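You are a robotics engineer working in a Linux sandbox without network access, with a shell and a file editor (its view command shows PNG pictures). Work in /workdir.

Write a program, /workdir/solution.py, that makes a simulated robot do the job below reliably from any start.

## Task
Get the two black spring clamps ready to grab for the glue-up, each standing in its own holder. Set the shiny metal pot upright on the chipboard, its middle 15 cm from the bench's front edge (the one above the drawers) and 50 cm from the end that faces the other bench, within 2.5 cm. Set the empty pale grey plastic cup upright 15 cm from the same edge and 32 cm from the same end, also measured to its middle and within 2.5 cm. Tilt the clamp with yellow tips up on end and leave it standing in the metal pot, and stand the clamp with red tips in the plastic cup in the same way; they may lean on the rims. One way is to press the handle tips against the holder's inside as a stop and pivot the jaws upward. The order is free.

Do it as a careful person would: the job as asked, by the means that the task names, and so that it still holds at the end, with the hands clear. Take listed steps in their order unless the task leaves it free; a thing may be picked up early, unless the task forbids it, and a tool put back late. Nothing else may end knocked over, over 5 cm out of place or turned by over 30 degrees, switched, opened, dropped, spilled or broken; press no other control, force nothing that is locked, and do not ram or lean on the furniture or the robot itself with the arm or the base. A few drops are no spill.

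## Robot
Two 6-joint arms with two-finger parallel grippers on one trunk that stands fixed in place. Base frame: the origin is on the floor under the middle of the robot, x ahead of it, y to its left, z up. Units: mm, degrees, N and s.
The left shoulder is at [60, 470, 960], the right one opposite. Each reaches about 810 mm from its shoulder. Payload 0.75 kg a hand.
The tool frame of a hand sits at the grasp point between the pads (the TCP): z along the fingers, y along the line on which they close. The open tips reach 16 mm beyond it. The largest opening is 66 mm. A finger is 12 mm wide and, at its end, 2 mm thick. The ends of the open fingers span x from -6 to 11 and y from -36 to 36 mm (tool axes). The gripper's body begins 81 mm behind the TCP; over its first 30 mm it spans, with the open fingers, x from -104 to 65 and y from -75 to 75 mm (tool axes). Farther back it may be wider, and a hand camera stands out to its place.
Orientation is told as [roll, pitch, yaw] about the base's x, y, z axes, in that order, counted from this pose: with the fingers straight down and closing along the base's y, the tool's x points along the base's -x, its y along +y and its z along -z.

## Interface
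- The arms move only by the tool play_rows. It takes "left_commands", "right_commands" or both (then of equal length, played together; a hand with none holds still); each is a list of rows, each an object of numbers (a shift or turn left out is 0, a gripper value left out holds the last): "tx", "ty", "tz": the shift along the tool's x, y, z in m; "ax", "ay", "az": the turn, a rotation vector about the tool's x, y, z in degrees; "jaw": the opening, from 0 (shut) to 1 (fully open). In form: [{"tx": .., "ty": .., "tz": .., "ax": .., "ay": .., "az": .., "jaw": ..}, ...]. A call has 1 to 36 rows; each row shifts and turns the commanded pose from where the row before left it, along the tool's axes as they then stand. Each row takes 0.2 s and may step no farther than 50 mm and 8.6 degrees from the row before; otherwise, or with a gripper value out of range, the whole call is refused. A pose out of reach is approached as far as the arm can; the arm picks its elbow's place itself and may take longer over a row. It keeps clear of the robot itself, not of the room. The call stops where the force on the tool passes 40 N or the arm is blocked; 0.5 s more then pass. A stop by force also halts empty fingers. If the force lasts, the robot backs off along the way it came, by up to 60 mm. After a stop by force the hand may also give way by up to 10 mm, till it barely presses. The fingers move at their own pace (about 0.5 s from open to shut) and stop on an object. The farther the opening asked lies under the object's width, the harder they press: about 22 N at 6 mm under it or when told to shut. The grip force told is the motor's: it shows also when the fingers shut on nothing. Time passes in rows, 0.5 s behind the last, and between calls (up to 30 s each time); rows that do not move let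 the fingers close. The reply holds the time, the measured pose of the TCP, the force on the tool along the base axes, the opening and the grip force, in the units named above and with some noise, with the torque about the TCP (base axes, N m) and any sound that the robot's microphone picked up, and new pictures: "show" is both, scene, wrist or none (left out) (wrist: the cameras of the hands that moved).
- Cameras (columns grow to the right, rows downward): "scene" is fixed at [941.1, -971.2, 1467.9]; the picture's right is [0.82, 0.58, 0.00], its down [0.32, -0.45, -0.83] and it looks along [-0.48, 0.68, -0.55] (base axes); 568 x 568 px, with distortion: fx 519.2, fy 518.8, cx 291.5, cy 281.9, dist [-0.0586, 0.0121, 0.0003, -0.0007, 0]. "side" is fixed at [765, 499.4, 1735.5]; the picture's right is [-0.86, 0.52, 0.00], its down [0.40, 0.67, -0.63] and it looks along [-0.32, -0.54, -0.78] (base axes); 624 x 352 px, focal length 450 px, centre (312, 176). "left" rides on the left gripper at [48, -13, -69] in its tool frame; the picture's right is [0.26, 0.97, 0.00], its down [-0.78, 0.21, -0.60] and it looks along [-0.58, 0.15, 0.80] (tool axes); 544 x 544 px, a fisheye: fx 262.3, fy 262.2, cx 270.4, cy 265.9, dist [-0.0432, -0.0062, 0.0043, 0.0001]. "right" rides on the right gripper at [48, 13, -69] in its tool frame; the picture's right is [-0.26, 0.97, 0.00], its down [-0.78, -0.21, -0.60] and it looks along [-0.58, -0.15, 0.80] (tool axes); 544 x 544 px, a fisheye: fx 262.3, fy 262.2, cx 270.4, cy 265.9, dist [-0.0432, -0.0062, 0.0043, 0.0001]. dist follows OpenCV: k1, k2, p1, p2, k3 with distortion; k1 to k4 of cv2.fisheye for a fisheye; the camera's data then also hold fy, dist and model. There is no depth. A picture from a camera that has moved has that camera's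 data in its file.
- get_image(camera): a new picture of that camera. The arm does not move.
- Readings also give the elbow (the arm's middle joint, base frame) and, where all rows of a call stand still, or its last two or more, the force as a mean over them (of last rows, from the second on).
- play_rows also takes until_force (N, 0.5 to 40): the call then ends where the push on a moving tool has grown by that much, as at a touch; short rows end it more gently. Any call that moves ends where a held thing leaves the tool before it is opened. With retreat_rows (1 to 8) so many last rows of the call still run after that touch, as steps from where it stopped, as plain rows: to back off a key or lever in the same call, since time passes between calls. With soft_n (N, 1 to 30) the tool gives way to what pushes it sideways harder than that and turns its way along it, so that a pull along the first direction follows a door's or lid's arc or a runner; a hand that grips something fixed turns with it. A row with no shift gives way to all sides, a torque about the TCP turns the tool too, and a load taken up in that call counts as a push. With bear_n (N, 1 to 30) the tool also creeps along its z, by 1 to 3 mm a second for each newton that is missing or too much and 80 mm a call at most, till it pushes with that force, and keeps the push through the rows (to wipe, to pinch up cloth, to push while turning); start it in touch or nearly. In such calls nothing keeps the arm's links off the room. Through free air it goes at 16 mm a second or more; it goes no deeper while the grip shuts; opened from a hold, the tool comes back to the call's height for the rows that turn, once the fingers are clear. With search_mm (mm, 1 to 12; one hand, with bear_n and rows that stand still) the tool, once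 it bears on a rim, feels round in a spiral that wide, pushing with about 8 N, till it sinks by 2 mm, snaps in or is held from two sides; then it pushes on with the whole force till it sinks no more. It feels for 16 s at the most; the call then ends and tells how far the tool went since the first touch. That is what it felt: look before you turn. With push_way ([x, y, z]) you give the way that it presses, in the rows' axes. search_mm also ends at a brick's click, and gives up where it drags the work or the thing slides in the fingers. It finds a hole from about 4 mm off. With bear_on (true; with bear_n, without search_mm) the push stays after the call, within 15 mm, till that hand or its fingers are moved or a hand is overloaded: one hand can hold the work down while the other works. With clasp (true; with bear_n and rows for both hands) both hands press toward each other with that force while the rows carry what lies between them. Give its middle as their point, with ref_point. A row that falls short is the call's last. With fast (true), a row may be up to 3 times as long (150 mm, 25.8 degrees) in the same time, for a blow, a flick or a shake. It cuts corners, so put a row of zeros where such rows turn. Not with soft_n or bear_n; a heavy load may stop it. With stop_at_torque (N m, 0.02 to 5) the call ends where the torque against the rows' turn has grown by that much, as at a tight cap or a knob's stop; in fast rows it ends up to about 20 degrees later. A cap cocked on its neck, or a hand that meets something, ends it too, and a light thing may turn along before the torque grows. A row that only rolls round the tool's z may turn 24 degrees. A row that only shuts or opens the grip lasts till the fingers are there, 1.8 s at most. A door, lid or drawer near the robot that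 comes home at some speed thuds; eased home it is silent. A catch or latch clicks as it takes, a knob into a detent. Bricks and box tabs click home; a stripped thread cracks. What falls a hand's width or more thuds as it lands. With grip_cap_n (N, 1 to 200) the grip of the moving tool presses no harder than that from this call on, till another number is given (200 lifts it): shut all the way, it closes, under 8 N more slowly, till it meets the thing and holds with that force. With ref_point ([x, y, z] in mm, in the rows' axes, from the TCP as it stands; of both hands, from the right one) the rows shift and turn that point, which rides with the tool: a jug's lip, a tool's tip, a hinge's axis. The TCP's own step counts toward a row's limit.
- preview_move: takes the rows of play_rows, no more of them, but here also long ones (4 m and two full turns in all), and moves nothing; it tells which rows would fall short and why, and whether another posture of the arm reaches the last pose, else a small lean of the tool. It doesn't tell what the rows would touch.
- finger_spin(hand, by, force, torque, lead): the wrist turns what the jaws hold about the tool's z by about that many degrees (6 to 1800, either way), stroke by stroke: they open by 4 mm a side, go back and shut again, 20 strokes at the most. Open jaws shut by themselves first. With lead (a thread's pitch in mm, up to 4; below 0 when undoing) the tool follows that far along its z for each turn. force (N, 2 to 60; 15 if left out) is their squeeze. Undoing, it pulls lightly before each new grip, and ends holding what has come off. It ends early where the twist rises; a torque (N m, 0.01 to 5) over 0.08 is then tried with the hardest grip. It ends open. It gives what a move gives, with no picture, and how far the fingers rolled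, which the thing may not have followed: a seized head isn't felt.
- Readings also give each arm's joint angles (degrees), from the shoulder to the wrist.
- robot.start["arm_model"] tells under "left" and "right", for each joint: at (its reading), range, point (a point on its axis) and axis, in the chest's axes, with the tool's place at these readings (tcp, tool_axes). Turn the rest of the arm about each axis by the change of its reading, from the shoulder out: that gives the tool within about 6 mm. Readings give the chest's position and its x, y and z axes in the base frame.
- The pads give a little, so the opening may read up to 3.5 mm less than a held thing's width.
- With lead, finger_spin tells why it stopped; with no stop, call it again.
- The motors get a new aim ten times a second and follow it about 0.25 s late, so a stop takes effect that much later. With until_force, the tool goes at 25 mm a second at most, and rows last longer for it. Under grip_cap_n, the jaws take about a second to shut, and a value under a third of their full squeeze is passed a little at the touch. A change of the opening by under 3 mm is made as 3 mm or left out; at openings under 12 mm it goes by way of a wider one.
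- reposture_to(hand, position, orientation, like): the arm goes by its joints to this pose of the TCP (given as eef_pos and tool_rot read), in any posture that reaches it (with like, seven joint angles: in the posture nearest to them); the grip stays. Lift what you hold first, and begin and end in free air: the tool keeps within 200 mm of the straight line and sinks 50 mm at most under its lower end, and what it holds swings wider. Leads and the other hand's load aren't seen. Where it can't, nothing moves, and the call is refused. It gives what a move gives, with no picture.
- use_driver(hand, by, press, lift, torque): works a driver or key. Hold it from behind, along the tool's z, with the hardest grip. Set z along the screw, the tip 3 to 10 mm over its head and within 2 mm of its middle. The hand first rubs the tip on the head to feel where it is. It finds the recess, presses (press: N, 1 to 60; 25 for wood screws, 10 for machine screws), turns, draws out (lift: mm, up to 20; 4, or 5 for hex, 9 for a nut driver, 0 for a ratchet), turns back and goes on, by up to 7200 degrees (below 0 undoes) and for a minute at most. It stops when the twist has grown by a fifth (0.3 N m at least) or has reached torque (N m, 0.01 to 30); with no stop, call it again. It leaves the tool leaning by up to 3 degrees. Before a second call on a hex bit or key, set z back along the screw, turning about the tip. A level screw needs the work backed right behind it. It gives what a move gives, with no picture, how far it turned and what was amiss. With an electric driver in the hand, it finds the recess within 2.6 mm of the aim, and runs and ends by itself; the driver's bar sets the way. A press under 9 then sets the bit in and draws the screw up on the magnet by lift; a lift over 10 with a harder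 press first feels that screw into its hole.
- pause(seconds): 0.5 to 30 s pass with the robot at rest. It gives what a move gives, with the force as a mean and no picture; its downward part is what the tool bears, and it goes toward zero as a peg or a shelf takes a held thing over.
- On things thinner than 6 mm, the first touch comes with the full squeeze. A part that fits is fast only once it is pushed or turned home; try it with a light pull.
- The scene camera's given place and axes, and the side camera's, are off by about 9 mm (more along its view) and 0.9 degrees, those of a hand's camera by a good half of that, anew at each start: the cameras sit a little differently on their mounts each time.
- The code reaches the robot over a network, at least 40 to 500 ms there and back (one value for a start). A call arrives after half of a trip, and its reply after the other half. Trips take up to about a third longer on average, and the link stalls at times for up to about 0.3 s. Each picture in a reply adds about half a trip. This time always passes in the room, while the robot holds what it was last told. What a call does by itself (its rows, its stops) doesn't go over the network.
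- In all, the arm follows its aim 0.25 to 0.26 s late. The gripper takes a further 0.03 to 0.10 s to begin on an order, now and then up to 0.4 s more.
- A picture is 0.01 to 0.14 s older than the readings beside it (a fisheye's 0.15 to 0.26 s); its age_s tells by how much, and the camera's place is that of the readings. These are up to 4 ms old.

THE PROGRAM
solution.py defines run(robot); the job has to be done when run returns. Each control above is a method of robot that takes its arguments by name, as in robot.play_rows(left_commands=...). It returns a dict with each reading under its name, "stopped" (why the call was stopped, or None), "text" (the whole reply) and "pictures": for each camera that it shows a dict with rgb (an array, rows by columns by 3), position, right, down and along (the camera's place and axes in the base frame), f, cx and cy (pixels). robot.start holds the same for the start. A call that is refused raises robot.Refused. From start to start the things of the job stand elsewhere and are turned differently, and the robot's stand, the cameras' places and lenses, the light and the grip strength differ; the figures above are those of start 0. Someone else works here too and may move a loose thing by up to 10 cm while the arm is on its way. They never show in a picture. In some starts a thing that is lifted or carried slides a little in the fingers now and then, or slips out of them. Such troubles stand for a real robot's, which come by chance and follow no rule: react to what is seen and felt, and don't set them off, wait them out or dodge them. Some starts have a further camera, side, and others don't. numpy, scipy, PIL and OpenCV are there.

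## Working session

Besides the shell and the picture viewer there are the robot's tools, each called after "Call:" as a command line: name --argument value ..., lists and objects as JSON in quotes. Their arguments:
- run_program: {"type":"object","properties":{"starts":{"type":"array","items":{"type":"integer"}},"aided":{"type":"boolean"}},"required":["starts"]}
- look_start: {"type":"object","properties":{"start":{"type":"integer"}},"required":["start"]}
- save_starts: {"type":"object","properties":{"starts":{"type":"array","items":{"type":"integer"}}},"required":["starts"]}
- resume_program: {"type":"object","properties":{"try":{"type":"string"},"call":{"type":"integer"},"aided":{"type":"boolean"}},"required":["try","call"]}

Start 0 reads:
time: 0.0
left_eef_pos: [271.8, 102.4, 1106.4]
left_tool_rot: [0.7, 0.2, 0.0]
left_wrist_force: [0.8, -0.1, 0.4]
left_wrist_torque: [0.03, 0.04, -0.01]
left_grip_width: 65.9
left_finger_force: 0.0
left_joint angles: [60.1, 15.0, 0.0, 61.1, -0.1, 104.5, 60.1]
left_elbow: [127.0, 353.1, 1233.9]
right_eef_pos: [258.0, -132.3, 1140.1]
right_tool_rot: [-0.6, 0.1, 0.0]
right_wrist_force: [-0.2, -0.2, 0.1]
right_wrist_torque: [0.05, 0.03, 0.0]
right_grip_width: 65.9
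right_finger_force: 0.1
right_joint angles: [59.7, 9.5, 0.0, 62.3, -0.1, 108.8, 59.6]
right_elbow: [115.0, -376.0, 1245.9]
chest position: [-0.0, 0.1, 959.9]
chest axes: [[1.0, 0.0004, 0.0], [-0.0004, 1.0, 0.0], [0.0, 0.0, 1.0]]
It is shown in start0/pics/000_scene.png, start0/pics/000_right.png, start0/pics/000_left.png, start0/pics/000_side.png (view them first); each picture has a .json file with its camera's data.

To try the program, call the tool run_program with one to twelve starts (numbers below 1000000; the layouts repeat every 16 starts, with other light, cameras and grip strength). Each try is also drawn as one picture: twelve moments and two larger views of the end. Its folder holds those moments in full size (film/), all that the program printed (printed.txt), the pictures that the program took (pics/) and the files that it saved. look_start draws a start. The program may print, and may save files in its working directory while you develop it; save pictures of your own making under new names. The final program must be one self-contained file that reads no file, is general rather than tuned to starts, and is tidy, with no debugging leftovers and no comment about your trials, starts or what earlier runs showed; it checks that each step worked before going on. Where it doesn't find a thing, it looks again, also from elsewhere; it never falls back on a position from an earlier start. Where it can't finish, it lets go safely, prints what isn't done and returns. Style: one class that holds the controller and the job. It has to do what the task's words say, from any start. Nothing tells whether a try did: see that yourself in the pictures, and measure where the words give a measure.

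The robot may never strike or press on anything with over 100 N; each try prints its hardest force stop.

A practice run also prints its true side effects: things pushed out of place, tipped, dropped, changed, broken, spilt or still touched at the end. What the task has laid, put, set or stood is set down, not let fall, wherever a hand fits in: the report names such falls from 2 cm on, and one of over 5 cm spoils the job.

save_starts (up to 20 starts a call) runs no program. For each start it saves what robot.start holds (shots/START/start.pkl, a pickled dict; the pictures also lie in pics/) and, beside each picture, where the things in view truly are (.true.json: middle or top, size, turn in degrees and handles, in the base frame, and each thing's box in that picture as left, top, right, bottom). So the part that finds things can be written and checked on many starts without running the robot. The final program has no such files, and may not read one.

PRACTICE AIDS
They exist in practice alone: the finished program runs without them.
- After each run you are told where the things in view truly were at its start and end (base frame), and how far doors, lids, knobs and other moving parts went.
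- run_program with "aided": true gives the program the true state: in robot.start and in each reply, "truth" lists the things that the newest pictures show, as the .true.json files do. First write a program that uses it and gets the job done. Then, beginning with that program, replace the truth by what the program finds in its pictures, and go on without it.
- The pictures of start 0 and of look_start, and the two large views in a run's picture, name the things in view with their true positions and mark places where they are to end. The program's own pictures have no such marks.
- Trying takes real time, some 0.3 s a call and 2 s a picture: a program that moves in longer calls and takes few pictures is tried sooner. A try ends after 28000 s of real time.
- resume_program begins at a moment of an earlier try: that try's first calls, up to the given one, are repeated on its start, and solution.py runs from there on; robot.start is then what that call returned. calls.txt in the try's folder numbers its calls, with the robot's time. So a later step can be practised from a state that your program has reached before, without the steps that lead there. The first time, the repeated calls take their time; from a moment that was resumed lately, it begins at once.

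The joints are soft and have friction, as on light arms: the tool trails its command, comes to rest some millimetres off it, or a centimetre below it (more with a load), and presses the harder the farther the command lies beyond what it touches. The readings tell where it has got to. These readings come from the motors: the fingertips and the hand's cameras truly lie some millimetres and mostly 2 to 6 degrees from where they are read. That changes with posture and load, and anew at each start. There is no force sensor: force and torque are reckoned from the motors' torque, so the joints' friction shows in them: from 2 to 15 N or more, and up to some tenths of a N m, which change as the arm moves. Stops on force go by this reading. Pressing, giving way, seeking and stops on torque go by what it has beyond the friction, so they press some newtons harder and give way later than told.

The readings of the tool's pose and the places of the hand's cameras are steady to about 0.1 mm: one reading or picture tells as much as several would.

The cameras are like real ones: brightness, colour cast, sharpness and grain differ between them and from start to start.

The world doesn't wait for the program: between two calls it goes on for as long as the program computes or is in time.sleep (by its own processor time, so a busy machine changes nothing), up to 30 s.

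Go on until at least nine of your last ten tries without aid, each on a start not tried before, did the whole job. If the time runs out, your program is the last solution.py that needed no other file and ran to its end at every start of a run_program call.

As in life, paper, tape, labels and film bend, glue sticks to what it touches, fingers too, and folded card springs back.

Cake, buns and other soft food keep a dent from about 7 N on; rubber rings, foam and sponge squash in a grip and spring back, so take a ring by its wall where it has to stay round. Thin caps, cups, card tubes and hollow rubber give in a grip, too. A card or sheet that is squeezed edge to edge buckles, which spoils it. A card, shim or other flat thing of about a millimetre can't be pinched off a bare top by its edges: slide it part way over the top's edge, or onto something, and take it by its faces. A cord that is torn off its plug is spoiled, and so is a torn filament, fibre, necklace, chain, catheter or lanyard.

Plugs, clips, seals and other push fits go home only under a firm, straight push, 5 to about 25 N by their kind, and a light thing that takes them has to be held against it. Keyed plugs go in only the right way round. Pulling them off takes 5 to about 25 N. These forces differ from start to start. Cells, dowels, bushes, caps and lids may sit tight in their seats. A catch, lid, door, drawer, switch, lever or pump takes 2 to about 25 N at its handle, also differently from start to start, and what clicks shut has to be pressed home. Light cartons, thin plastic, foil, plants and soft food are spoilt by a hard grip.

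```bash
cd /workdir; ls -laR . | head -50; for f in start0/pics/*.json; do echo $f; cat $f; echo; done; nproc; free -g; python3 -c "import cv2, scipy, numpy; print(cv2.__version__, scipy.__version__, numpy.__version__)"; pip list 2>/dev/null | head -80
```

```text
.:
total 16
drwxr-xr-x  4 agent agent 4096 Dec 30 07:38 .
drwxr-xr-x 22 root  root  4096 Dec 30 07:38 ..
drwxr-xr-x  2 agent agent 4096 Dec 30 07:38 pics
drwxr-xr-x  3 agent agent 4096 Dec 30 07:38 start0

./pics:
total 8
drwxr-xr-x 2 agent agent 4096 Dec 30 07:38 .
drwxr-xr-x 4 agent agent 4096 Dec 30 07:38 ..

./start0:
total 12
drwxr-xr-x 3 agent agent 4096 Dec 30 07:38 .
drwxr-xr-x 4 agent agent 4096 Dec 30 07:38 ..
drwxr-xr-x 2 agent agent 4096 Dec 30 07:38 pics

./start0/pics:
total 1580
drwxr-xr-x 2 agent agent   4096 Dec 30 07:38 .
drwxr-xr-x 3 agent agent   4096 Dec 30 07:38 ..
-rw-r--r-- 1 agent agent    271 Jan  1  1970 000_left.json
-rw-r--r-- 1 agent agent 337451 Jan  1  1970 000_left.png
-rw-r--r-- 1 agent agent    274 Jan  1  1970 000_right.json
-rw-r--r-- 1 agent agent 397982 Jan  1  1970 000_right.png
-rw-r--r-- 1 agent agent    274 Jan  1  1970 000_scene.json
-rw-r--r-- 1 agent agent 460914 Jan  1  1970 000_scene.png
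-rw-r--r-- 1 agent agent    195 Jan  1  1970 000_side.json
-rw-r--r-- 1 agent agent 387380 Jan  1  1970 000_side.png
start0/pics/000_left.json
{"position": [224.8, 88.8, 1175.8], "right": [-0.257, 0.9664, 0.0111], "down": [0.7784, 0.2002, 0.5949], "along": [0.5727, 0.1616, -0.8038], "f": 262.3, "cx": 270.4, "cy": 265.9, "fy": 262.2, "dist": [-0.0432, -0.0062, 0.0043, 0.0001], "model": "fisheye", "age_s": 0.198}
start0/pics/000_right.json
{"position": [211.6, -119.1, 1209.7], "right": [0.2547, 0.967, -0.0116], "down": [0.7782, -0.1978, 0.5961], "along": [0.574, -0.1609, -0.8029], "f": 262.3, "cx": 270.4, "cy": 265.9, "fy": 262.2, "dist": [-0.0432, -0.0062, 0.0043, 0.0001], "model": "fisheye", "age_s": 0.194}
start0/pics/000_scene.json
{"position": [941.1, -971.2, 1467.9], "right": [0.8175, 0.5759, 0.0], "down": [0.319, -0.4528, -0.8326], "along": [-0.4795, 0.6807, -0.5539], "f": 519.2, "cx": 291.5, "cy": 281.9, "fy": 518.8, "dist": [-0.0586, 0.0121, 0.0003, -0.0007, 0], "model": "radial", "age_s": 0.045}
start0/pics/000_side.json
{"position": [765.0, 499.4, 1735.5], "right": [-0.8569, 0.5155, 0.0], "down": [0.4022, 0.6685, -0.6255], "along": [-0.3225, -0.536, -0.7802], "f": 450.2, "cx": 312.0, "cy": 176.0, "age_s": 0.043}
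2
               total        used        free      shared  buff/cache   available
Mem:               3           0           3           0           0           3
Swap:              0           0           0
4.12.0 1.16.1 2.3.5
```

View /workdir/start0/pics/000_scene.png

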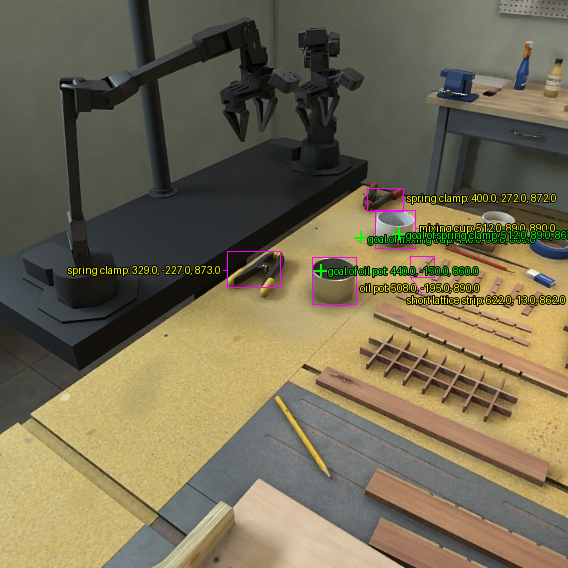

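View /workdir/start0/pics/000_right.png

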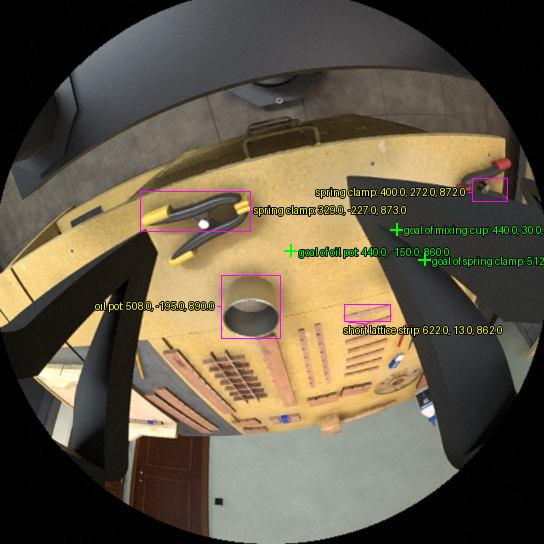

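View /workdir/start0/pics/000_left.png

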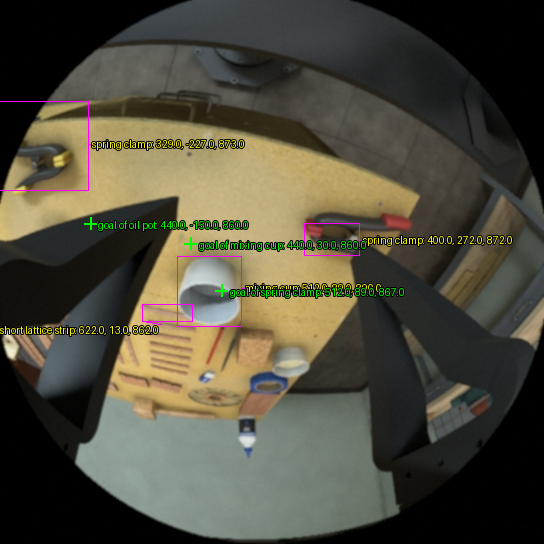

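View /workdir/start0/pics/000_side.png

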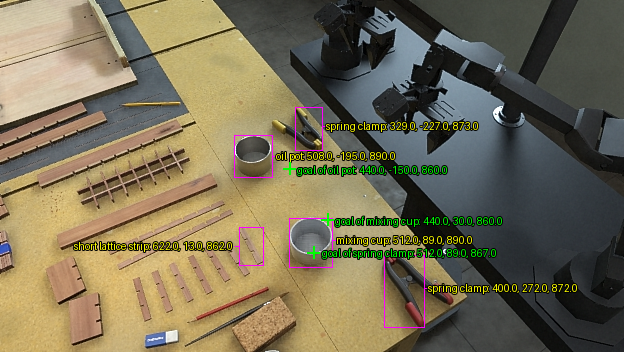

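Call:
save_starts --starts '[0,1,2,3,4,5,6,7,8,9,10,11,12,13,14,15]'

```text
shots/0: start.pkl, pics/000_scene.true.json, pics/000_right.true.json, pics/000_left.true.json, pics/000_side.true.json
shots/1: start.pkl, pics/000_scene.true.json, pics/000_right.true.json, pics/000_left.true.json, pics/000_side.true.json
shots/2: start.pkl, pics/000_scene.true.json, pics/000_right.true.json, pics/000_left.true.json, pics/000_side.true.json
shots/3: start.pkl, pics/000_scene.true.json, pics/000_right.true.json, pics/000_left.true.json, pics/000_side.true.json
shots/4: start.pkl, pics/000_scene.true.json, pics/000_right.true.json, pics/000_left.true.json, pics/000_side.true.json
shots/5: start.pkl, pics/000_scene.true.json, pics/000_right.true.json, pics/000_left.true.json, pics/000_side.true.json
shots/6: start.pkl, pics/000_scene.true.json, pics/000_right.true.json, pics/000_left.true.json, pics/000_side.true.json
shots/7: start.pkl, pics/000_scene.true.json, pics/000_right.true.json, pics/000_left.true.json, pics/000_side.true.json
shots/8: start.pkl, pics/000_scene.true.json, pics/000_right.true.json, pics/000_left.true.json, pics/000_side.true.json
shots/9: start.pkl, pics/000_scene.true.json, pics/000_right.true.json, pics/000_left.true.json, pics/000_side.true.json
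shots/10: start.pkl, pics/000_scene.true.json, pics/000_right.true.json, pics/000_left.true.json, pics/000_side.true.json
shots/11: start.pkl, pics/000_scene.true.json, pics/000_right.true.json, pics/000_left.true.json, pics/000_side.true.json
shots/12: start.pkl, pics/000_scene.true.json, pics/000_right.true.json, pics/000_left.true.json, pics/000_side.true.json
shots/13: start.pkl, pics/000_scene.true.json, pics/000_right.true.json, pics/000_left.true.json, pics/000_side.true.json
shots/14: start.pkl, pics/000_scene.true.json, pics/000_right.true.json, pics/000_left.true.json, pics/000_side.true.json
shots/15: start.pkl, pics/000_scene.true.json, pics/000_right.true.json, pics/000_left.true.json, pics/000_side.true.json
```

```bash
cd /workdir; ls -R shots/0; cat shots/0/pics/000_scene.true.json; echo; cat shots/0/pics/000_right.true.json; echo; python3 -c "
import pickle
s=pickle.load(open('shots/0/start.pkl','rb'))
for k,v in s.items():
    if k=='pictures':
        for c,p in v.items():
            print(c,{a:(b.shape if hasattr(b,'shape') and a=='rgb' else b) for a,b in p.items()})
    else: print(k,repr(v))
"
```

```text
shots/0:
pics
start.pkl

shots/0/pics:
000_left.json
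000_left.png
000_left.true.json
000_right.json
000_right.png
000_right.true.json
000_scene.json
000_scene.png
000_scene.true.json
000_side.json
000_side.png
000_side.true.json
{"time_s": 0.0, "things": [{"name": "oil pot", "centre": [508.0, -195.0, 890.0], "size": [90.0, 88.0, 60.0], "yaw": -154.0, "tilt": 0, "foot_top_z": [860.0, 920.0], "box": [312, 257, 356, 304]}, {"name": "chipboard outfeed", "top": [435.0, -205.0, 860.0], "size": [1060.0, 270.0], "yaw": 90.0}, {"name": "mixing cup", "centre": [512.0, 89.0, 890.0], "size": [90.0, 88.0, 60.0], "yaw": 66.0, "tilt": 0, "foot_top_z": [860.0, 920.0], "box": [375, 210, 415, 248]}, {"name": "spring clamp", "centre": [329.0, -227.0, 873.0], "size": [152.0, 43.0, 23.0], "yaw": 98.0, "tilt": 2, "foot_top_z": [860.0, 886.0], "handles": [[355.0, -260.0, 872.0]], "box": [227, 251, 280, 287]}, {"name": "spring clamp", "centre": [400.0, 272.0, 872.0], "size": [152.0, 43.0, 23.0], "yaw": -87.0, "tilt": 2, "foot_top_z": [859.0, 885.0], "handles": [[376.0, 307.0, 872.0]], "box": [367, 188, 403, 211]}, {"name": "short lattice strip", "centre": [622.0, 13.0, 862.0], "size": [100.0, 4.0, 13.0], "yaw": 89.0, "tilt": 90, "foot_top_z": [860.0, 864.0], "box": [410, 256, 434, 277]}]}
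{"time_s": 0.0, "things": [{"name": "oil pot", "centre": [508.0, -195.0, 890.0], "size": [90.0, 88.0, 60.0], "yaw": -154.0, "tilt": 0, "foot_top_z": [860.0, 920.0], "box": [221, 275, 280, 338]}, {"name": "chipboard outfeed", "top": [435.0, -205.0, 860.0], "size": [1060.0, 270.0], "yaw": 90.0}, {"name": "mixing cup", "centre": [512.0, 89.0, 890.0], "size": [90.0, 88.0, 60.0], "yaw": 66.0, "tilt": 0, "foot_top_z": [860.0, 920.0]}, {"name": "spring clamp", "centre": [329.0, -227.0, 873.0], "size": [152.0, 43.0, 23.0], "yaw": 98.0, "tilt": 2, "foot_top_z": [860.0, 886.0], "handles": [[355.0, -260.0, 872.0]], "box": [140, 191, 250, 231]}, {"name": "spring clamp", "centre": [400.0, 272.0, 872.0], "size": [152.0, 43.0, 23.0], "yaw": -87.0, "tilt": 2, "foot_top_z": [859.0, 885.0], "handles": [[376.0, 307.0, 872.0]], "box": [472, 178, 507, 201]}, {"name": "short lattice strip", "centre": [622.0, 13.0, 862.0], "size": [100.0, 4.0, 13.0], "yaw": 89.0, "tilt": 90, "foot_top_z": [860.0, 864.0], "box": [344, 304, 390, 321]}]}
stopped None
text 'time: 0.0\nleft_eef_pos: [271.8, 102.4, 1106.4]\nleft_tool_rot: [0.7, 0.2, 0.0]\nleft_wrist_force: [0.8, -0.1, 0.4]\nleft_wrist_torque: [0.03, 0.04, -0.01]\nleft_grip_width: 65.9\nleft_finger_force: 0.0\nleft_joint angles: [60.1, 15.0, 0.0, 61.1, -0.1, 104.5, 60.1]\nleft_elbow: [127.0, 353.1, 1233.9]\nright_eef_pos: [258.0, -132.3, 1140.1]\nright_tool_rot: [-0.6, 0.1, 0.0]\nright_wrist_force: [-0.2, -0.2, 0.1]\nright_wrist_torque: [0.05, 0.03, 0.0]\nright_grip_width: 65.9\nright_finger_force: 0.1\nright_joint angles: [59.7, 9.5, 0.0, 62.3, -0.1, 108.8, 59.6]\nright_elbow: [115.0, -376.0, 1245.9]\nchest position: [-0.0, 0.1, 959.9]\nchest axes: [[1.0, 0.0004, 0.0], [-0.0004, 1.0, 0.0], [0.0, 0.0, 1.0]]'
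time 0.0
left_eef_pos [271.8, 102.4, 1106.4]
left_tool_rot [0.7, 0.2, 0.0]
left_wrist_force [0.8, -0.1, 0.4]
left_wrist_torque [0.03, 0.04, -0.01]
left_grip_width 65.9
left_finger_force 0.0
left_joint angles [60.1, 15.0, 0.0, 61.1, -0.1, 104.5, 60.1]
left_elbow [127.0, 353.1, 1233.9]
right_eef_pos [258.0, -132.3, 1140.1]
right_tool_rot [-0.6, 0.1, 0.0]
right_wrist_force [-0.2, -0.2, 0.1]
right_wrist_torque [0.05, 0.03, 0.0]
right_grip_width 65.9
right_finger_force 0.1
right_joint angles [59.7, 9.5, 0.0, 62.3, -0.1, 108.8, 59.6]
right_elbow [115.0, -376.0, 1245.9]
chest position [-0.0, 0.1, 959.9]
chest axes [[1.0, 0.0004, 0.0], [-0.0004, 1.0, 0.0], [0.0, 0.0, 1.0]]
scene {'position': array([ 941.1, -971.2, 1467.9]), 'right': array([0.8175, 0.5759, 0.    ]), 'down': array([ 0.319 , -0.4528, -0.8326]), 'along': array([-0.4795,  0.6807, -0.5539]), 'f': 519.2, 'cx': 291.5, 'cy': 281.9, 'fy': 518.8, 'dist': array([-0.0586,  0.0121,  0.0003, -0.0007,  0.    ]), 'model': 'radial', 'age_s': 0.045, 'rgb': (568, 568, 3)}
right {'position': array([ 211.6, -119.1, 1209.7]), 'right': array([ 0.2547,  0.967 , -0.0116]), 'down': array([ 0.7782, -0.1978,  0.5961]), 'along': array([ 0.574 , -0.1609, -0.8029]), 'f': 262.3, 'cx': 270.4, 'cy': 265.9, 'fy': 262.2, 'dist': array([-0.0432, -0.0062,  0.0043,  0.0001]), 'model': 'fisheye', 'age_s': 0.194, 'rgb': (544, 544, 3)}
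left {'position': array([ 224.8,   88.8, 1175.8]), 'right': array([-0.257 ,  0.9664,  0.0111]), 'down': array([0.7784, 0.2002, 0.5949]), 'along': array([ 0.5727,  0.1616, -0.8038]), 'f': 262.3, 'cx': 270.4, 'cy': 265.9, 'fy': 262.2, 'dist': array([-0.0432, -0.0062,  0.0043,  0.0001]), 'model': 'fisheye', 'age_s': 0.198, 'rgb': (544, 544, 3)}
side {'position': array([ 765. ,  499.4, 1735.5]), 'right': array([-0.8569,  0.5155,  0.    ]), 'down': array([ 0.4022,  0.6685, -0.6255]), 'along': array([-0.3225, -0.536 , -0.7802]), 'f': 450.2, 'cx': 312.0, 'cy': 176.0, 'age_s': 0.043, 'rgb': (352, 624, 3)}
arm_model {'left': {'at': [60.12, 15.04, 0.0, 61.13, -0.12, 104.53, 60.05], 'range': [[-175.0, 175.0], [-104.0, 70.0], [0.0, 0.0], [2.0, 178.0], [-175.0, 175.0], [-105.0, 126.0], [-175.0, 175.0]], 'point': [[60.0, 470.0, -48.0], [60.0, 470.0, 0.0], [60.0, 470.0, 0.0], [127.4, 352.6, 274.3], [224.2, 184.3, 322.1], [272.6, 100.1, 346.0], [272.1, 101.3, 241.3]], 'axis': [[0.0, 0.0, -1.0], [0.8671, 0.4982, 0.0], [0.0, 0.0, 0.0], [0.8671, 0.4982, 0.0], [-0.4837, 0.8419, -0.2391], [0.8668, 0.4986, 0.0021], [0.0043, -0.0116, 0.9999]], 'slides': [False, False, False, False, False, False, False], 'tcp': [271.8, 102.4, 146.3], 'tool_axes': [[-1.0, -0.0001, 0.0035], [-0.0001, 0.9999, 0.0116], [-0.0035, 0.0116, -0.9999]]}, 'right': {'at': [59.68, 9.52, 0.0, 62.26, -0.13, 108.79, 59.58], 'range': [[-175.0, 175.0], [-104.0, 70.0], [0.0, 0.0], [2.0, 178.0], [-175.0, 175.0], [-105.0, 126.0], [-175.0, 175.0]], 'point': [[60.0, -470.0, -48.1], [60.0, -470.0, 0.0], [60.0, -470.0, 0.0], [114.7, -376.5, 286.0], [210.6, -212.5, 348.5], [258.6, -130.5, 379.8], [258.2, -131.5, 275.1]], 'axis': [[0.0, 0.0, 1.0], [-0.8632, 0.5048, 0.0], [0.0, 0.0, 0.0], [-0.8632, 0.5048, 0.0], [0.4795, 0.82, 0.3126], [-0.8629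, 0.5054, -0.0021], [-0.0033, -0.0097, -0.9999]], 'slides': [False, False, False, False, False, False, False], 'tcp': [258.0, -132.4, 180.1], 'tool_axes': [[-1.0, -0.0003, 0.0025], [-0.0003, 1.0, -0.0097], [-0.0025, -0.0097, -1.0]]}}
```

```bash
cd /workdir; python3 -c "
import pickle,json,glob
for i in range(16):
    s=pickle.load(open(f'shots/{i}/start.pkl','rb'))
    print('---',i,s['left_eef_pos'],s['right_eef_pos'],s['chest position'],s['chest axes'][0], {c:(p['rgb'].shape[:2],p['position'].tolist(),p['f']) for c,p in s['pictures'].items() if c in('scene','side')})
    seen={}
    for f in glob.glob(f'shots/{i}/pics/*.true.json'):
        for t in json.load(open(f))['things']:
            seen[(t['name'],tuple(t.get('centre',t.get('top'))))]=t
    for k,t in sorted(seen.items()):
        print('   ',k,t['size'],t['yaw'],t.get('tilt'),t.get('handles'))
"
python3 -c "
from PIL import Image
for cam,sz in (('scene',(568,568)),('side',(624,352)),('left',(544,544)),('right',(544,544))):
  for h in range(4):
    im=Image.new('RGB',(sz[0]*2,sz[1]*2))
    for j in range(4):
        i=h*4+j
        try: im.paste(Image.open(f'shots/{i}/pics/000_{cam}.png'),((j%2)*sz[0],(j//2)*sz[1]))
        except Exception as e: print(e)
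    im.save(f'/tmp/m_{cam}_{h}.png')
"
```

```text
--- 0 [271.8, 102.4, 1106.4] [258.0, -132.3, 1140.1] [-0.0, 0.1, 959.9] [1.0, 0.0004, 0.0] {'scene': ((568, 568), [941.1, -971.2, 1467.9], 519.2), 'side': ((352, 624), [765.0, 499.4, 1735.5], 450.2)}
    ('chipboard outfeed', (435.0, -205.0, 860.0)) [1060.0, 270.0] 90.0 None None
    ('mixing cup', (512.0, 89.0, 890.0)) [90.0, 88.0, 60.0] 66.0 0 None
    ('oil pot', (508.0, -195.0, 890.0)) [90.0, 88.0, 60.0] -154.0 0 None
    ('short lattice strip', (622.0, 13.0, 862.0)) [100.0, 4.0, 13.0] 89.0 90 None
    ('spring clamp', (329.0, -227.0, 873.0)) [152.0, 43.0, 23.0] 98.0 2 [[355.0, -260.0, 872.0]]
    ('spring clamp', (400.0, 272.0, 872.0)) [152.0, 43.0, 23.0] -87.0 2 [[376.0, 307.0, 872.0]]
--- 1 [274.4, 95.0, 1105.9] [258.0, -132.7, 1131.9] [-0.1, -0.1, 959.9] [1.0, 0.0004, 0.0] {'scene': ((568, 568), [1259.6, -534.7, 1329.4], 416.0), 'side': ((352, 624), [1093.2, -901.7, 1939.8], 426.7)}
    ('chipboard outfeed', (385.0, -155.0, 860.0)) [1060.0, 270.0] 90.0 None None
    ('mixing cup', (487.0, 316.0, 890.0)) [90.0, 88.0, 60.0] 23.0 0 None
    ('oil pot', (466.0, -272.0, 890.0)) [90.0, 88.0, 60.0] -27.0 0 None
    ('short lattice strip', (572.0, 63.0, 862.0)) [100.0, 4.0, 13.0] 89.0 90 None
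    ('short lattice strip', (613.0, 73.0, 862.0)) [100.0, 4.0, 13.0] 94.0 90 None
    ('spring clamp', (295.0, -270.0, 873.0)) [152.0, 43.0, 23.0] -170.0 2 [[328.0, -243.0, 872.0]]
    ('spring clamp', (303.0, 278.0, 872.0)) [152.0, 43.0, 23.0] -164.0 2 [[332.0, 309.0, 872.0]]
--- 2 [268.6, 110.3, 1106.3] [267.8, -111.8, 1105.8] [-0.1, 0.0, 960.0] [1.0, 0.0, 0.0] {'scene': ((568, 568), [1099.4, -819.4, 1241.7], 543.7), 'side': ((352, 624), [820.3, -622.6, 1835.9], 300.4)}
    ('chipboard outfeed', (385.0, -155.0, 860.0)) [1060.0, 270.0] 90.0 None None
    ('mixing cup', (449.0, 248.0, 890.0)) [90.0, 88.0, 60.0] -115.0 0 None
    ('oil pot', (464.0, -299.0, 890.0)) [90.0, 88.0, 60.0] -104.0 0 None
    ('short lattice strip', (572.0, 63.0, 862.0)) [100.0, 4.0, 13.0] 88.0 90 None
    ('short lattice strip', (613.0, 73.0, 862.0)) [100.0, 4.0, 13.0] 94.0 90 None
    ('spring clamp', (292.0, 291.0, 872.0)) [152.0, 43.0, 23.0] 50.0 2 [[285.0, 249.0, 872.0]]
    ('spring clamp', (317.0, -256.0, 873.0)) [152.0, 43.0, 23.0] 71.0 2 [[326.0, -298.0, 872.0]]
--- 3 [284.8, 57.8, 1105.8] [336.9, -248.2, 1107.3] [-0.1, -0.0, 960.0] [1.0, 0.0, 0.0] {'scene': ((568, 568), [165.3, -1162.5, 1253.8], 656.8), 'side': ((352, 624), [1259.7, -769.8, 1814.7], 483.6)}
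    ('chipboard outfeed', (335.0, -155.0, 860.0)) [1060.0, 270.0] 90.0 None None
    ('glue brush', (615.0, 200.0, 865.0)) [225.0, 9.0, 10.0] 178.0 0 None
    ('long lattice strip', (680.0, -243.0, 867.0)) [270.0, 4.0, 14.0] 180.0 0 None
    ('mixing cup', (423.0, 102.0, 890.0)) [90.0, 88.0, 60.0] 121.0 0 None
    ('oil pot', (386.0, -322.0, 890.0)) [90.0, 88.0, 60.0] -172.0 0 None
    ('pencil', (566.0, -496.0, 864.0)) [172.0, 8.0, 7.0] 152.0 0 None
    ('pencil', (621.0, 165.0, 864.0)) [172.0, 8.0, 7.0] 174.0 0 None
    ('sanding block', (580.0, 245.0, 875.0)) [110.0, 62.0, 30.0] -174.0 0 None
    ('short lattice strip', (522.0, 63.0, 862.0)) [100.0, 4.0, 13.0] 88.0 90 None
    ('short lattice strip', (563.0, 73.0, 862.0)) [100.0, 4.0, 13.0] 94.0 90 None
    ('short lattice strip', (576.0, -260.0, 867.0)) [100.0, 4.0, 13.0] 90.0 0 None
    ('short lattice strip', (604.0, 64.0, 862.0)) [100.0, 4.0, 13.0] 94.0 90 None
    ('short lattice strip', (611.0, -260.0, 867.0)) [100.0, 4.0, 13.0] 90.0 0 None
    ('short lattice strip', (645.0, -260.0, 867.0)) [100.0, 4.0, 13.0] 90.0 0 None
    ('spring clamp', (240.0, 196.0, 872.0)) [152.0, 43.0, 23.0] -95.0 2 [[222.0, 235.0, 872.0]]
    ('spring clamp', (246.0, -337.0, 873.0)) [152.0, 43.0, 23.0] 29.0 2 [[225.0, -374.0, 872.0]]
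--- 4 [310.6, 170.5, 1135.8] [260.1, -128.9, 1106.7] [-0.2, -0.1, 960.1] [1.0, 0.0004, 0.0] {'scene': ((568, 568), [368.8, -1090.7, 1343.7], 558.6), 'side': ((352, 624), [885.4, 631.2, 2089.2], 483.6)}
    ('chipboard outfeed', (385.0, -105.0, 860.0)) [1060.0, 270.0] 90.0 None None
    ('glue brush', (665.0, 250.0, 865.0)) [225.0, 9.0, 10.0] 178.0 0 None
    ('mixing cup', (504.0, 167.0, 890.0)) [90.0, 88.0, 60.0] 19.0 0 None
    ('oil pot', (433.0, -157.0, 890.0)) [90.0, 88.0, 60.0] -25.0 0 None
    ('pencil', (671.0, 215.0, 864.0)) [172.0, 8.0, 7.0] 174.0 0 None
    ('sanding block', (630.0, 295.0, 875.0)) [110.0, 62.0, 30.0] -174.0 0 None
    ('short lattice strip', (572.0, 113.0, 862.0)) [100.0, 4.0, 13.0] 89.0 90 None
    ('short lattice strip', (613.0, 123.0, 862.0)) [100.0, 4.0, 13.0] 94.0 90 None
    ('short lattice strip', (626.0, -210.0, 867.0)) [100.0, 4.0, 13.0] 90.0 0 None
    ('short lattice strip', (654.0, 114.0, 862.0)) [100.0, 4.0, 13.0] 94.0 90 None
    ('spring clamp', (306.0, -285.0, 873.0)) [152.0, 43.0, 23.0] 164.0 2 [[347.0, -274.0, 872.0]]
    ('spring clamp', (370.0, 277.0, 872.0)) [152.0, 43.0, 23.0] -175.0 2 [[405.0, 302.0, 872.0]]
--- 5 [266.1, 116.6, 1106.1] [275.5, -90.7, 1106.0] [-0.1, -0.1, 960.1] [1.0, 0.0, 0.0] {'scene': ((568, 568), [745.6, -1011.7, 1453.7], 500.1), 'side': ((352, 624), [857.6, 187.6, 1871.2], 483.6)}
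    ('chipboard outfeed', (385.0, -155.0, 860.0)) [1060.0, 270.0] 90.0 None None
    ('mixing cup', (436.0, 191.0, 890.0)) [90.0, 88.0, 60.0] 24.0 0 None
    ('oil pot', (466.0, -124.0, 890.0)) [90.0, 88.0, 60.0] -3.0 0 None
    ('sanding block', (630.0, 245.0, 875.0)) [110.0, 62.0, 30.0] -174.0 0 None
    ('short lattice strip', (572.0, 63.0, 862.0)) [100.0, 4.0, 13.0] 88.0 90 None
    ('short lattice strip', (613.0, 73.0, 862.0)) [100.0, 4.0, 13.0] 94.0 90 None
    ('spring clamp', (274.0, 243.0, 872.0)) [152.0, 43.0, 23.0] 75.0 2 [[286.0, 202.0, 872.0]]
    ('spring clamp', (357.0, -374.0, 873.0)) [152.0, 43.0, 23.0] 149.0 2 [[399.0, -373.0, 872.0]]
--- 6 [302.9, 183.8, 1106.8] [276.9, -85.6, 1131.3] [-0.0, -0.0, 959.9] [1.0, 0.0, 0.0] {'scene': ((568, 568), [200.3, 1183.9, 1339.6], 726.9), 'side': ((352, 624), [609.2, 414.3, 1886.3], 426.2)}
    ('chipboard outfeed', (435.0, -155.0, 860.0)) [1060.0, 270.0] 90.0 None None
    ('mixing cup', (458.0, 322.0, 890.0)) [90.0, 88.0, 60.0] 8.0 0 None
    ('oil pot', (505.0, -87.0, 890.0)) [90.0, 88.0, 60.0] -7.0 0 None
    ('sanding block', (680.0, 245.0, 875.0)) [110.0, 62.0, 30.0] -174.0 0 None
    ('short lattice strip', (622.0, 63.0, 862.0)) [100.0, 4.0, 13.0] 88.0 90 None
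    ('short lattice strip', (663.0, 73.0, 862.0)) [100.0, 4.0, 13.0] 94.0 90 None
    ('spring clamp', (356.0, 197.0, 872.0)) [152.0, 43.0, 23.0] -165.0 2 [[386.0, 228.0, 872.0]]
    ('spring clamp', (504.0, -223.0, 873.0)) [152.0, 43.0, 23.0] 3.0 2 [[469.0, -247.0, 872.0]]
--- 7 [299.6, 190.0, 1107.1] [266.9, -112.5, 1128.3] [0.0, -0.1, 959.9] [1.0, 0.0, 0.0] {'scene': ((568, 568), [1293.8, 156.3, 1272.3], 401.3), 'side': ((352, 624), [748.9, -591.0, 1894.1], 295.0)}
    ('chipboard outfeed', (385.0, -155.0, 860.0)) [1060.0, 270.0] 90.0 None None
    ('glue brush', (665.0, 200.0, 865.0)) [225.0, 9.0, 10.0] 178.0 0 None
    ('mixing cup', (466.0, 313.0, 890.0)) [90.0, 88.0, 60.0] -125.0 0 None
    ('oil pot', (428.0, -235.0, 890.0)) [90.0, 88.0, 60.0] -109.0 0 None
    ('pencil', (671.0, 165.0, 864.0)) [172.0, 8.0, 7.0] 174.0 0 None
    ('sanding block', (630.0, 245.0, 875.0)) [110.0, 62.0, 30.0] -174.0 0 None
    ('short lattice strip', (572.0, 63.0, 862.0)) [100.0, 4.0, 13.0] 88.0 90 None
    ('short lattice strip', (613.0, 73.0, 862.0)) [100.0, 4.0, 13.0] 94.0 90 None
    ('short lattice strip', (654.0, 64.0, 862.0)) [100.0, 4.0, 13.0] 94.0 90 None
    ('spring clamp', (286.0, -155.0, 873.0)) [152.0, 43.0, 23.0] 82.0 2 [[302.0, -195.0, 872.0]]
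    ('spring clamp', (298.0, 294.0, 872.0)) [152.0, 43.0, 23.0] 122.0 2 [[337.0, 275.0, 872.0]]
--- 8 [287.4, 39.8, 1105.3] [280.4, -758.1, 1103.9] [0.1, -0.2, 960.1] [1.0, 0.0, 0.0] {'scene': ((568, 568), [902.9, -1004.1, 1448.4], 484.9), 'side': ((352, 624), [466.1, 651.2, 1588.5], 339.6)}
    ('chipboard outfeed', (435.0, -205.0, 860.0)) [1060.0, 270.0] 90.0 None None
    ('mixing cup', (484.0, 235.0, 890.0)) [90.0, 88.0, 60.0] -116.0 0 None
    ('oil pot', (510.0, -381.0, 890.0)) [90.0, 88.0, 60.0] 156.0 0 None
    ('short lattice strip', (622.0, 13.0, 862.0)) [100.0, 4.0, 13.0] 88.0 90 None
    ('short lattice strip', (663.0, 23.0, 862.0)) [100.0, 4.0, 13.0] 94.0 90 None
    ('spring clamp', (348.0, 172.0, 872.0)) [152.0, 43.0, 23.0] 90.0 2 [[370.0, 135.0, 872.0]]
    ('spring clamp', (379.0, -376.0, 873.0)) [152.0, 43.0, 23.0] -91.0 2 [[358.0, -339.0, 872.0]]
--- 9 [273.6, 97.5, 1105.5] [304.4, -181.8, 1107.3] [0.1, 0.0, 960.1] [1.0, 0.0, 0.0] {'scene': ((568, 568), [230.4, -1211.1, 1268.1], 636.6), 'side': ((352, 624), [876.3, -541.3, 1865.8], 327.2)}
    ('chipboard outfeed', (385.0, -205.0, 860.0)) [1060.0, 270.0] 90.0 None None
    ('mixing cup', (460.0, 231.0, 890.0)) [90.0, 88.0, 60.0] -157.0 0 None
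    ('oil pot', (444.0, -238.0, 890.0)) [90.0, 88.0, 60.0] -178.0 0 None
    ('sanding block', (630.0, 195.0, 875.0)) [110.0, 62.0, 30.0] -174.0 0 None
    ('short lattice strip', (572.0, 13.0, 862.0)) [100.0, 4.0, 13.0] 88.0 90 None
    ('short lattice strip', (613.0, 23.0, 862.0)) [100.0, 4.0, 13.0] 94.0 90 None
    ('short lattice strip', (626.0, -310.0, 867.0)) [100.0, 4.0, 13.0] 90.0 0 None
    ('spring clamp', (324.0, 237.0, 872.0)) [152.0, 43.0, 23.0] -95.0 2 [[305.0, 276.0, 872.0]]
    ('spring clamp', (370.0, -356.0, 873.0)) [152.0, 43.0, 23.0] -35.0 2 [[327.0, -353.0, 872.0]]
--- 10 [305.3, 179.5, 1145.2] [269.0, -108.0, 1106.3] [0.1, 0.1, 959.7] [1.0, 0.0, 0.0] {'scene': ((568, 568), [1060.4, 377.9, 1473.6], 447.2), 'side': ((352, 624), [933.5, -638.2, 2174.9], 416.6)}
    ('chipboard outfeed', (335.0, -155.0, 860.0)) [1060.0, 270.0] 90.0 None None
    ('glue brush', (615.0, 200.0, 865.0)) [225.0, 9.0, 10.0] 178.0 0 None
    ('glue dish', (610.0, 335.0, 879.0)) [80.0, 78.0, 38.0] 90.0 0 None
    ('mixing cup', (388.0, 299.0, 890.0)) [90.0, 88.0, 60.0] 8.0 0 None
    ('oil pot', (401.0, -184.0, 890.0)) [90.0, 88.0, 60.0] -100.0 0 None
    ('pencil', (621.0, 165.0, 864.0)) [172.0, 8.0, 7.0] 174.0 0 None
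    ('sanding block', (580.0, 245.0, 875.0)) [110.0, 62.0, 30.0] -174.0 0 None
    ('short lattice strip', (522.0, 63.0, 862.0)) [100.0, 4.0, 13.0] 88.0 90 None
    ('short lattice strip', (563.0, 73.0, 862.0)) [100.0, 4.0, 13.0] 94.0 90 None
    ('short lattice strip', (576.0, -260.0, 867.0)) [100.0, 4.0, 13.0] 90.0 0 None
    ('short lattice strip', (604.0, 64.0, 862.0)) [100.0, 4.0, 13.0] 94.0 90 None
    ('short lattice strip', (611.0, -260.0, 867.0)) [100.0, 4.0, 13.0] 90.0 0 None
    ('spring clamp', (238.0, 251.0, 872.0)) [152.0, 43.0, 23.0] -74.0 2 [[207.0, 280.0, 872.0]]
    ('spring clamp', (260.0, -364.0, 873.0)) [152.0, 43.0, 23.0] -142.0 2 [[275.0, -324.0, 872.0]]
--- 11 [275.8, 90.5, 1105.4] [309.6, -172.3, 1106.8] [0.0, -0.0, 959.9] [1.0, 0.0, 0.0] {'scene': ((568, 568), [212.0, -1166.2, 1203.0], 671.5), 'side': ((352, 624), [613.4, 676.1, 1599.6], 382.7)}
    ('chipboard outfeed', (385.0, -155.0, 860.0)) [1060.0, 270.0] 90.0 None None
    ('mixing cup', (493.0, 170.0, 890.0)) [90.0, 88.0, 60.0] 93.0 0 None
    ('oil pot', (455.0, -296.0, 890.0)) [90.0, 88.0, 60.0] -18.0 0 None
    ('short lattice strip', (572.0, 63.0, 862.0)) [100.0, 4.0, 13.0] 88.0 90 None
    ('short lattice strip', (613.0, 73.0, 862.0)) [100.0, 4.0, 13.0] 94.0 90 None
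    ('short lattice strip', (626.0, -260.0, 867.0)) [100.0, 4.0, 13.0] 90.0 0 None
    ('short lattice strip', (661.0, -260.0, 867.0)) [100.0, 4.0, 13.0] 90.0 0 None
    ('spring clamp', (303.0, -335.0, 873.0)) [152.0, 43.0, 23.0] 156.0 2 [[345.0, -330.0, 872.0]]
    ('spring clamp', (311.0, 261.0, 872.0)) [152.0, 43.0, 23.0] 11.0 2 [[280.0, 233.0, 872.0]]
--- 12 [263.5, 121.6, 1129.9] [270.5, -103.5, 1106.2] [-0.1, 0.0, 960.0] [1.0, 0.0, 0.0] {'scene': ((568, 568), [117.4, -1145.9, 1220.7], 623.3), 'side': ((352, 624), [853.8, -680.1, 1780.1], 363.1)}
    ('chipboard outfeed', (385.0, -155.0, 860.0)) [1060.0, 270.0] 90.0 None None
    ('mixing cup', (481.0, 56.0, 890.0)) [90.0, 88.0, 60.0] 47.0 0 None
    ('oil pot', (465.0, -144.0, 890.0)) [90.0, 88.0, 60.0] -173.0 0 None
    ('short lattice strip', (572.0, 63.0, 862.0)) [100.0, 4.0, 13.0] 88.0 90 None
    ('short lattice strip', (613.0, 73.0, 862.0)) [100.0, 4.0, 13.0] 94.0 90 None
    ('spring clamp', (296.0, -284.0, 873.0)) [152.0, 43.0, 23.0] 134.0 2 [[337.0, -295.0, 872.0]]
    ('spring clamp', (344.0, 338.0, 872.0)) [152.0, 43.0, 23.0] -17.0 2 [[303.0, 328.0, 872.0]]
--- 13 [264.6, 118.1, 1106.5] [273.9, -94.7, 1105.9] [-0.0, 0.1, 959.8] [1.0, 0.0, 0.0] {'scene': ((568, 568), [224.7, -1118.9, 1197.7], 673.8), 'side': ((352, 624), [1127.0, -518.9, 2111.1], 483.6)}
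    ('chipboard outfeed', (385.0, -105.0, 860.0)) [1060.0, 270.0] 90.0 None None
    ('mixing cup', (490.0, 263.0, 890.0)) [90.0, 88.0, 60.0] 82.0 0 None
    ('oil pot', (428.0, -169.0, 890.0)) [90.0, 88.0, 60.0] 40.0 0 None
    ('short lattice strip', (572.0, 113.0, 862.0)) [100.0, 4.0, 13.0] 88.0 90 None
    ('short lattice strip', (613.0, 123.0, 862.0)) [100.0, 4.0, 13.0] 94.0 90 None
    ('short lattice strip', (626.0, -210.0, 867.0)) [100.0, 4.0, 13.0] 90.0 0 None
    ('spring clamp', (301.0, 264.0, 872.0)) [152.0, 43.0, 23.0] 179.0 2 [[338.0, 285.0, 872.0]]
    ('spring clamp', (348.0, -285.0, 873.0)) [152.0, 43.0, 23.0] 166.0 2 [[389.0, -272.0, 872.0]]
--- 14 [286.2, 209.2, 1146.6] [281.1, -70.9, 1105.0] [0.0, 0.1, 959.9] [1.0, 0.0004, 0.0] {'scene': ((568, 568), [1216.9, 118.7, 1474.9], 398.2), 'side': ((352, 624), [876.6, -265.4, 1895.3], 412.3)}
    ('chipboard outfeed', (335.0, -105.0, 860.0)) [1060.0, 270.0] 90.0 None None
    ('glue brush', (615.0, 250.0, 865.0)) [225.0, 9.0, 10.0] 178.0 0 None
    ('mixing cup', (443.0, 377.0, 890.0)) [90.0, 88.0, 60.0] -119.0 0 None
    ('oil pot', (385.0, -146.0, 890.0)) [90.0, 88.0, 60.0] -114.0 0 None
    ('pencil', (621.0, 215.0, 864.0)) [172.0, 8.0, 7.0] 174.0 0 None
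    ('sanding block', (580.0, 295.0, 875.0)) [110.0, 62.0, 30.0] -174.0 0 None
    ('short lattice strip', (522.0, 113.0, 862.0)) [100.0, 4.0, 13.0] 89.0 90 None
    ('short lattice strip', (563.0, 123.0, 862.0)) [100.0, 4.0, 13.0] 94.0 90 None
    ('short lattice strip', (576.0, -210.0, 867.0)) [100.0, 4.0, 13.0] 90.0 0 None
    ('short lattice strip', (604.0, 114.0, 862.0)) [100.0, 4.0, 13.0] 94.0 90 None
    ('short lattice strip', (611.0, -210.0, 867.0)) [100.0, 4.0, 13.0] 90.0 0 None
    ('spring clamp', (229.0, 221.0, 872.0)) [152.0, 43.0, 23.0] -80.0 2 [[201.0, 254.0, 872.0]]
    ('spring clamp', (312.0, -307.0, 873.0)) [152.0, 43.0, 23.0] -150.0 2 [[332.0, -270.0, 872.0]]
--- 15 [314.1, 164.2, 1106.4] [266.3, -115.7, 1106.2] [0.1, 0.1, 960.1] [1.0, 0.0004, 0.0] {'scene': ((568, 568), [1109.9, 450.8, 1391.5], 435.2), 'side': ((352, 624), [868.3, 120.0, 1902.4], 483.6)}
    ('chipboard outfeed', (385.0, -155.0, 860.0)) [1060.0, 270.0] 90.0 None None
    ('glue brush', (665.0, 200.0, 865.0)) [225.0, 9.0, 10.0] 178.0 0 None
    ('mixing cup', (472.0, 332.0, 890.0)) [90.0, 88.0, 60.0] 165.0 0 None
    ('oil pot', (454.0, -276.0, 890.0)) [90.0, 88.0, 60.0] -24.0 0 None
    ('pencil', (671.0, 165.0, 864.0)) [172.0, 8.0, 7.0] 174.0 0 None
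    ('sanding block', (630.0, 245.0, 875.0)) [110.0, 62.0, 30.0] -174.0 0 None
    ('short lattice strip', (572.0, 63.0, 862.0)) [100.0, 4.0, 13.0] 89.0 90 None
    ('short lattice strip', (613.0, 73.0, 862.0)) [100.0, 4.0, 13.0] 94.0 90 None
    ('short lattice strip', (654.0, 64.0, 862.0)) [100.0, 4.0, 13.0] 94.0 90 None
    ('spring clamp', (304.0, -366.0, 873.0)) [152.0, 43.0, 23.0] -135.0 2 [[315.0, -325.0, 872.0]]
    ('spring clamp', (310.0, 210.0, 872.0)) [152.0, 43.0, 23.0] -19.0 2 [[268.0, 201.0, 872.0]]
```

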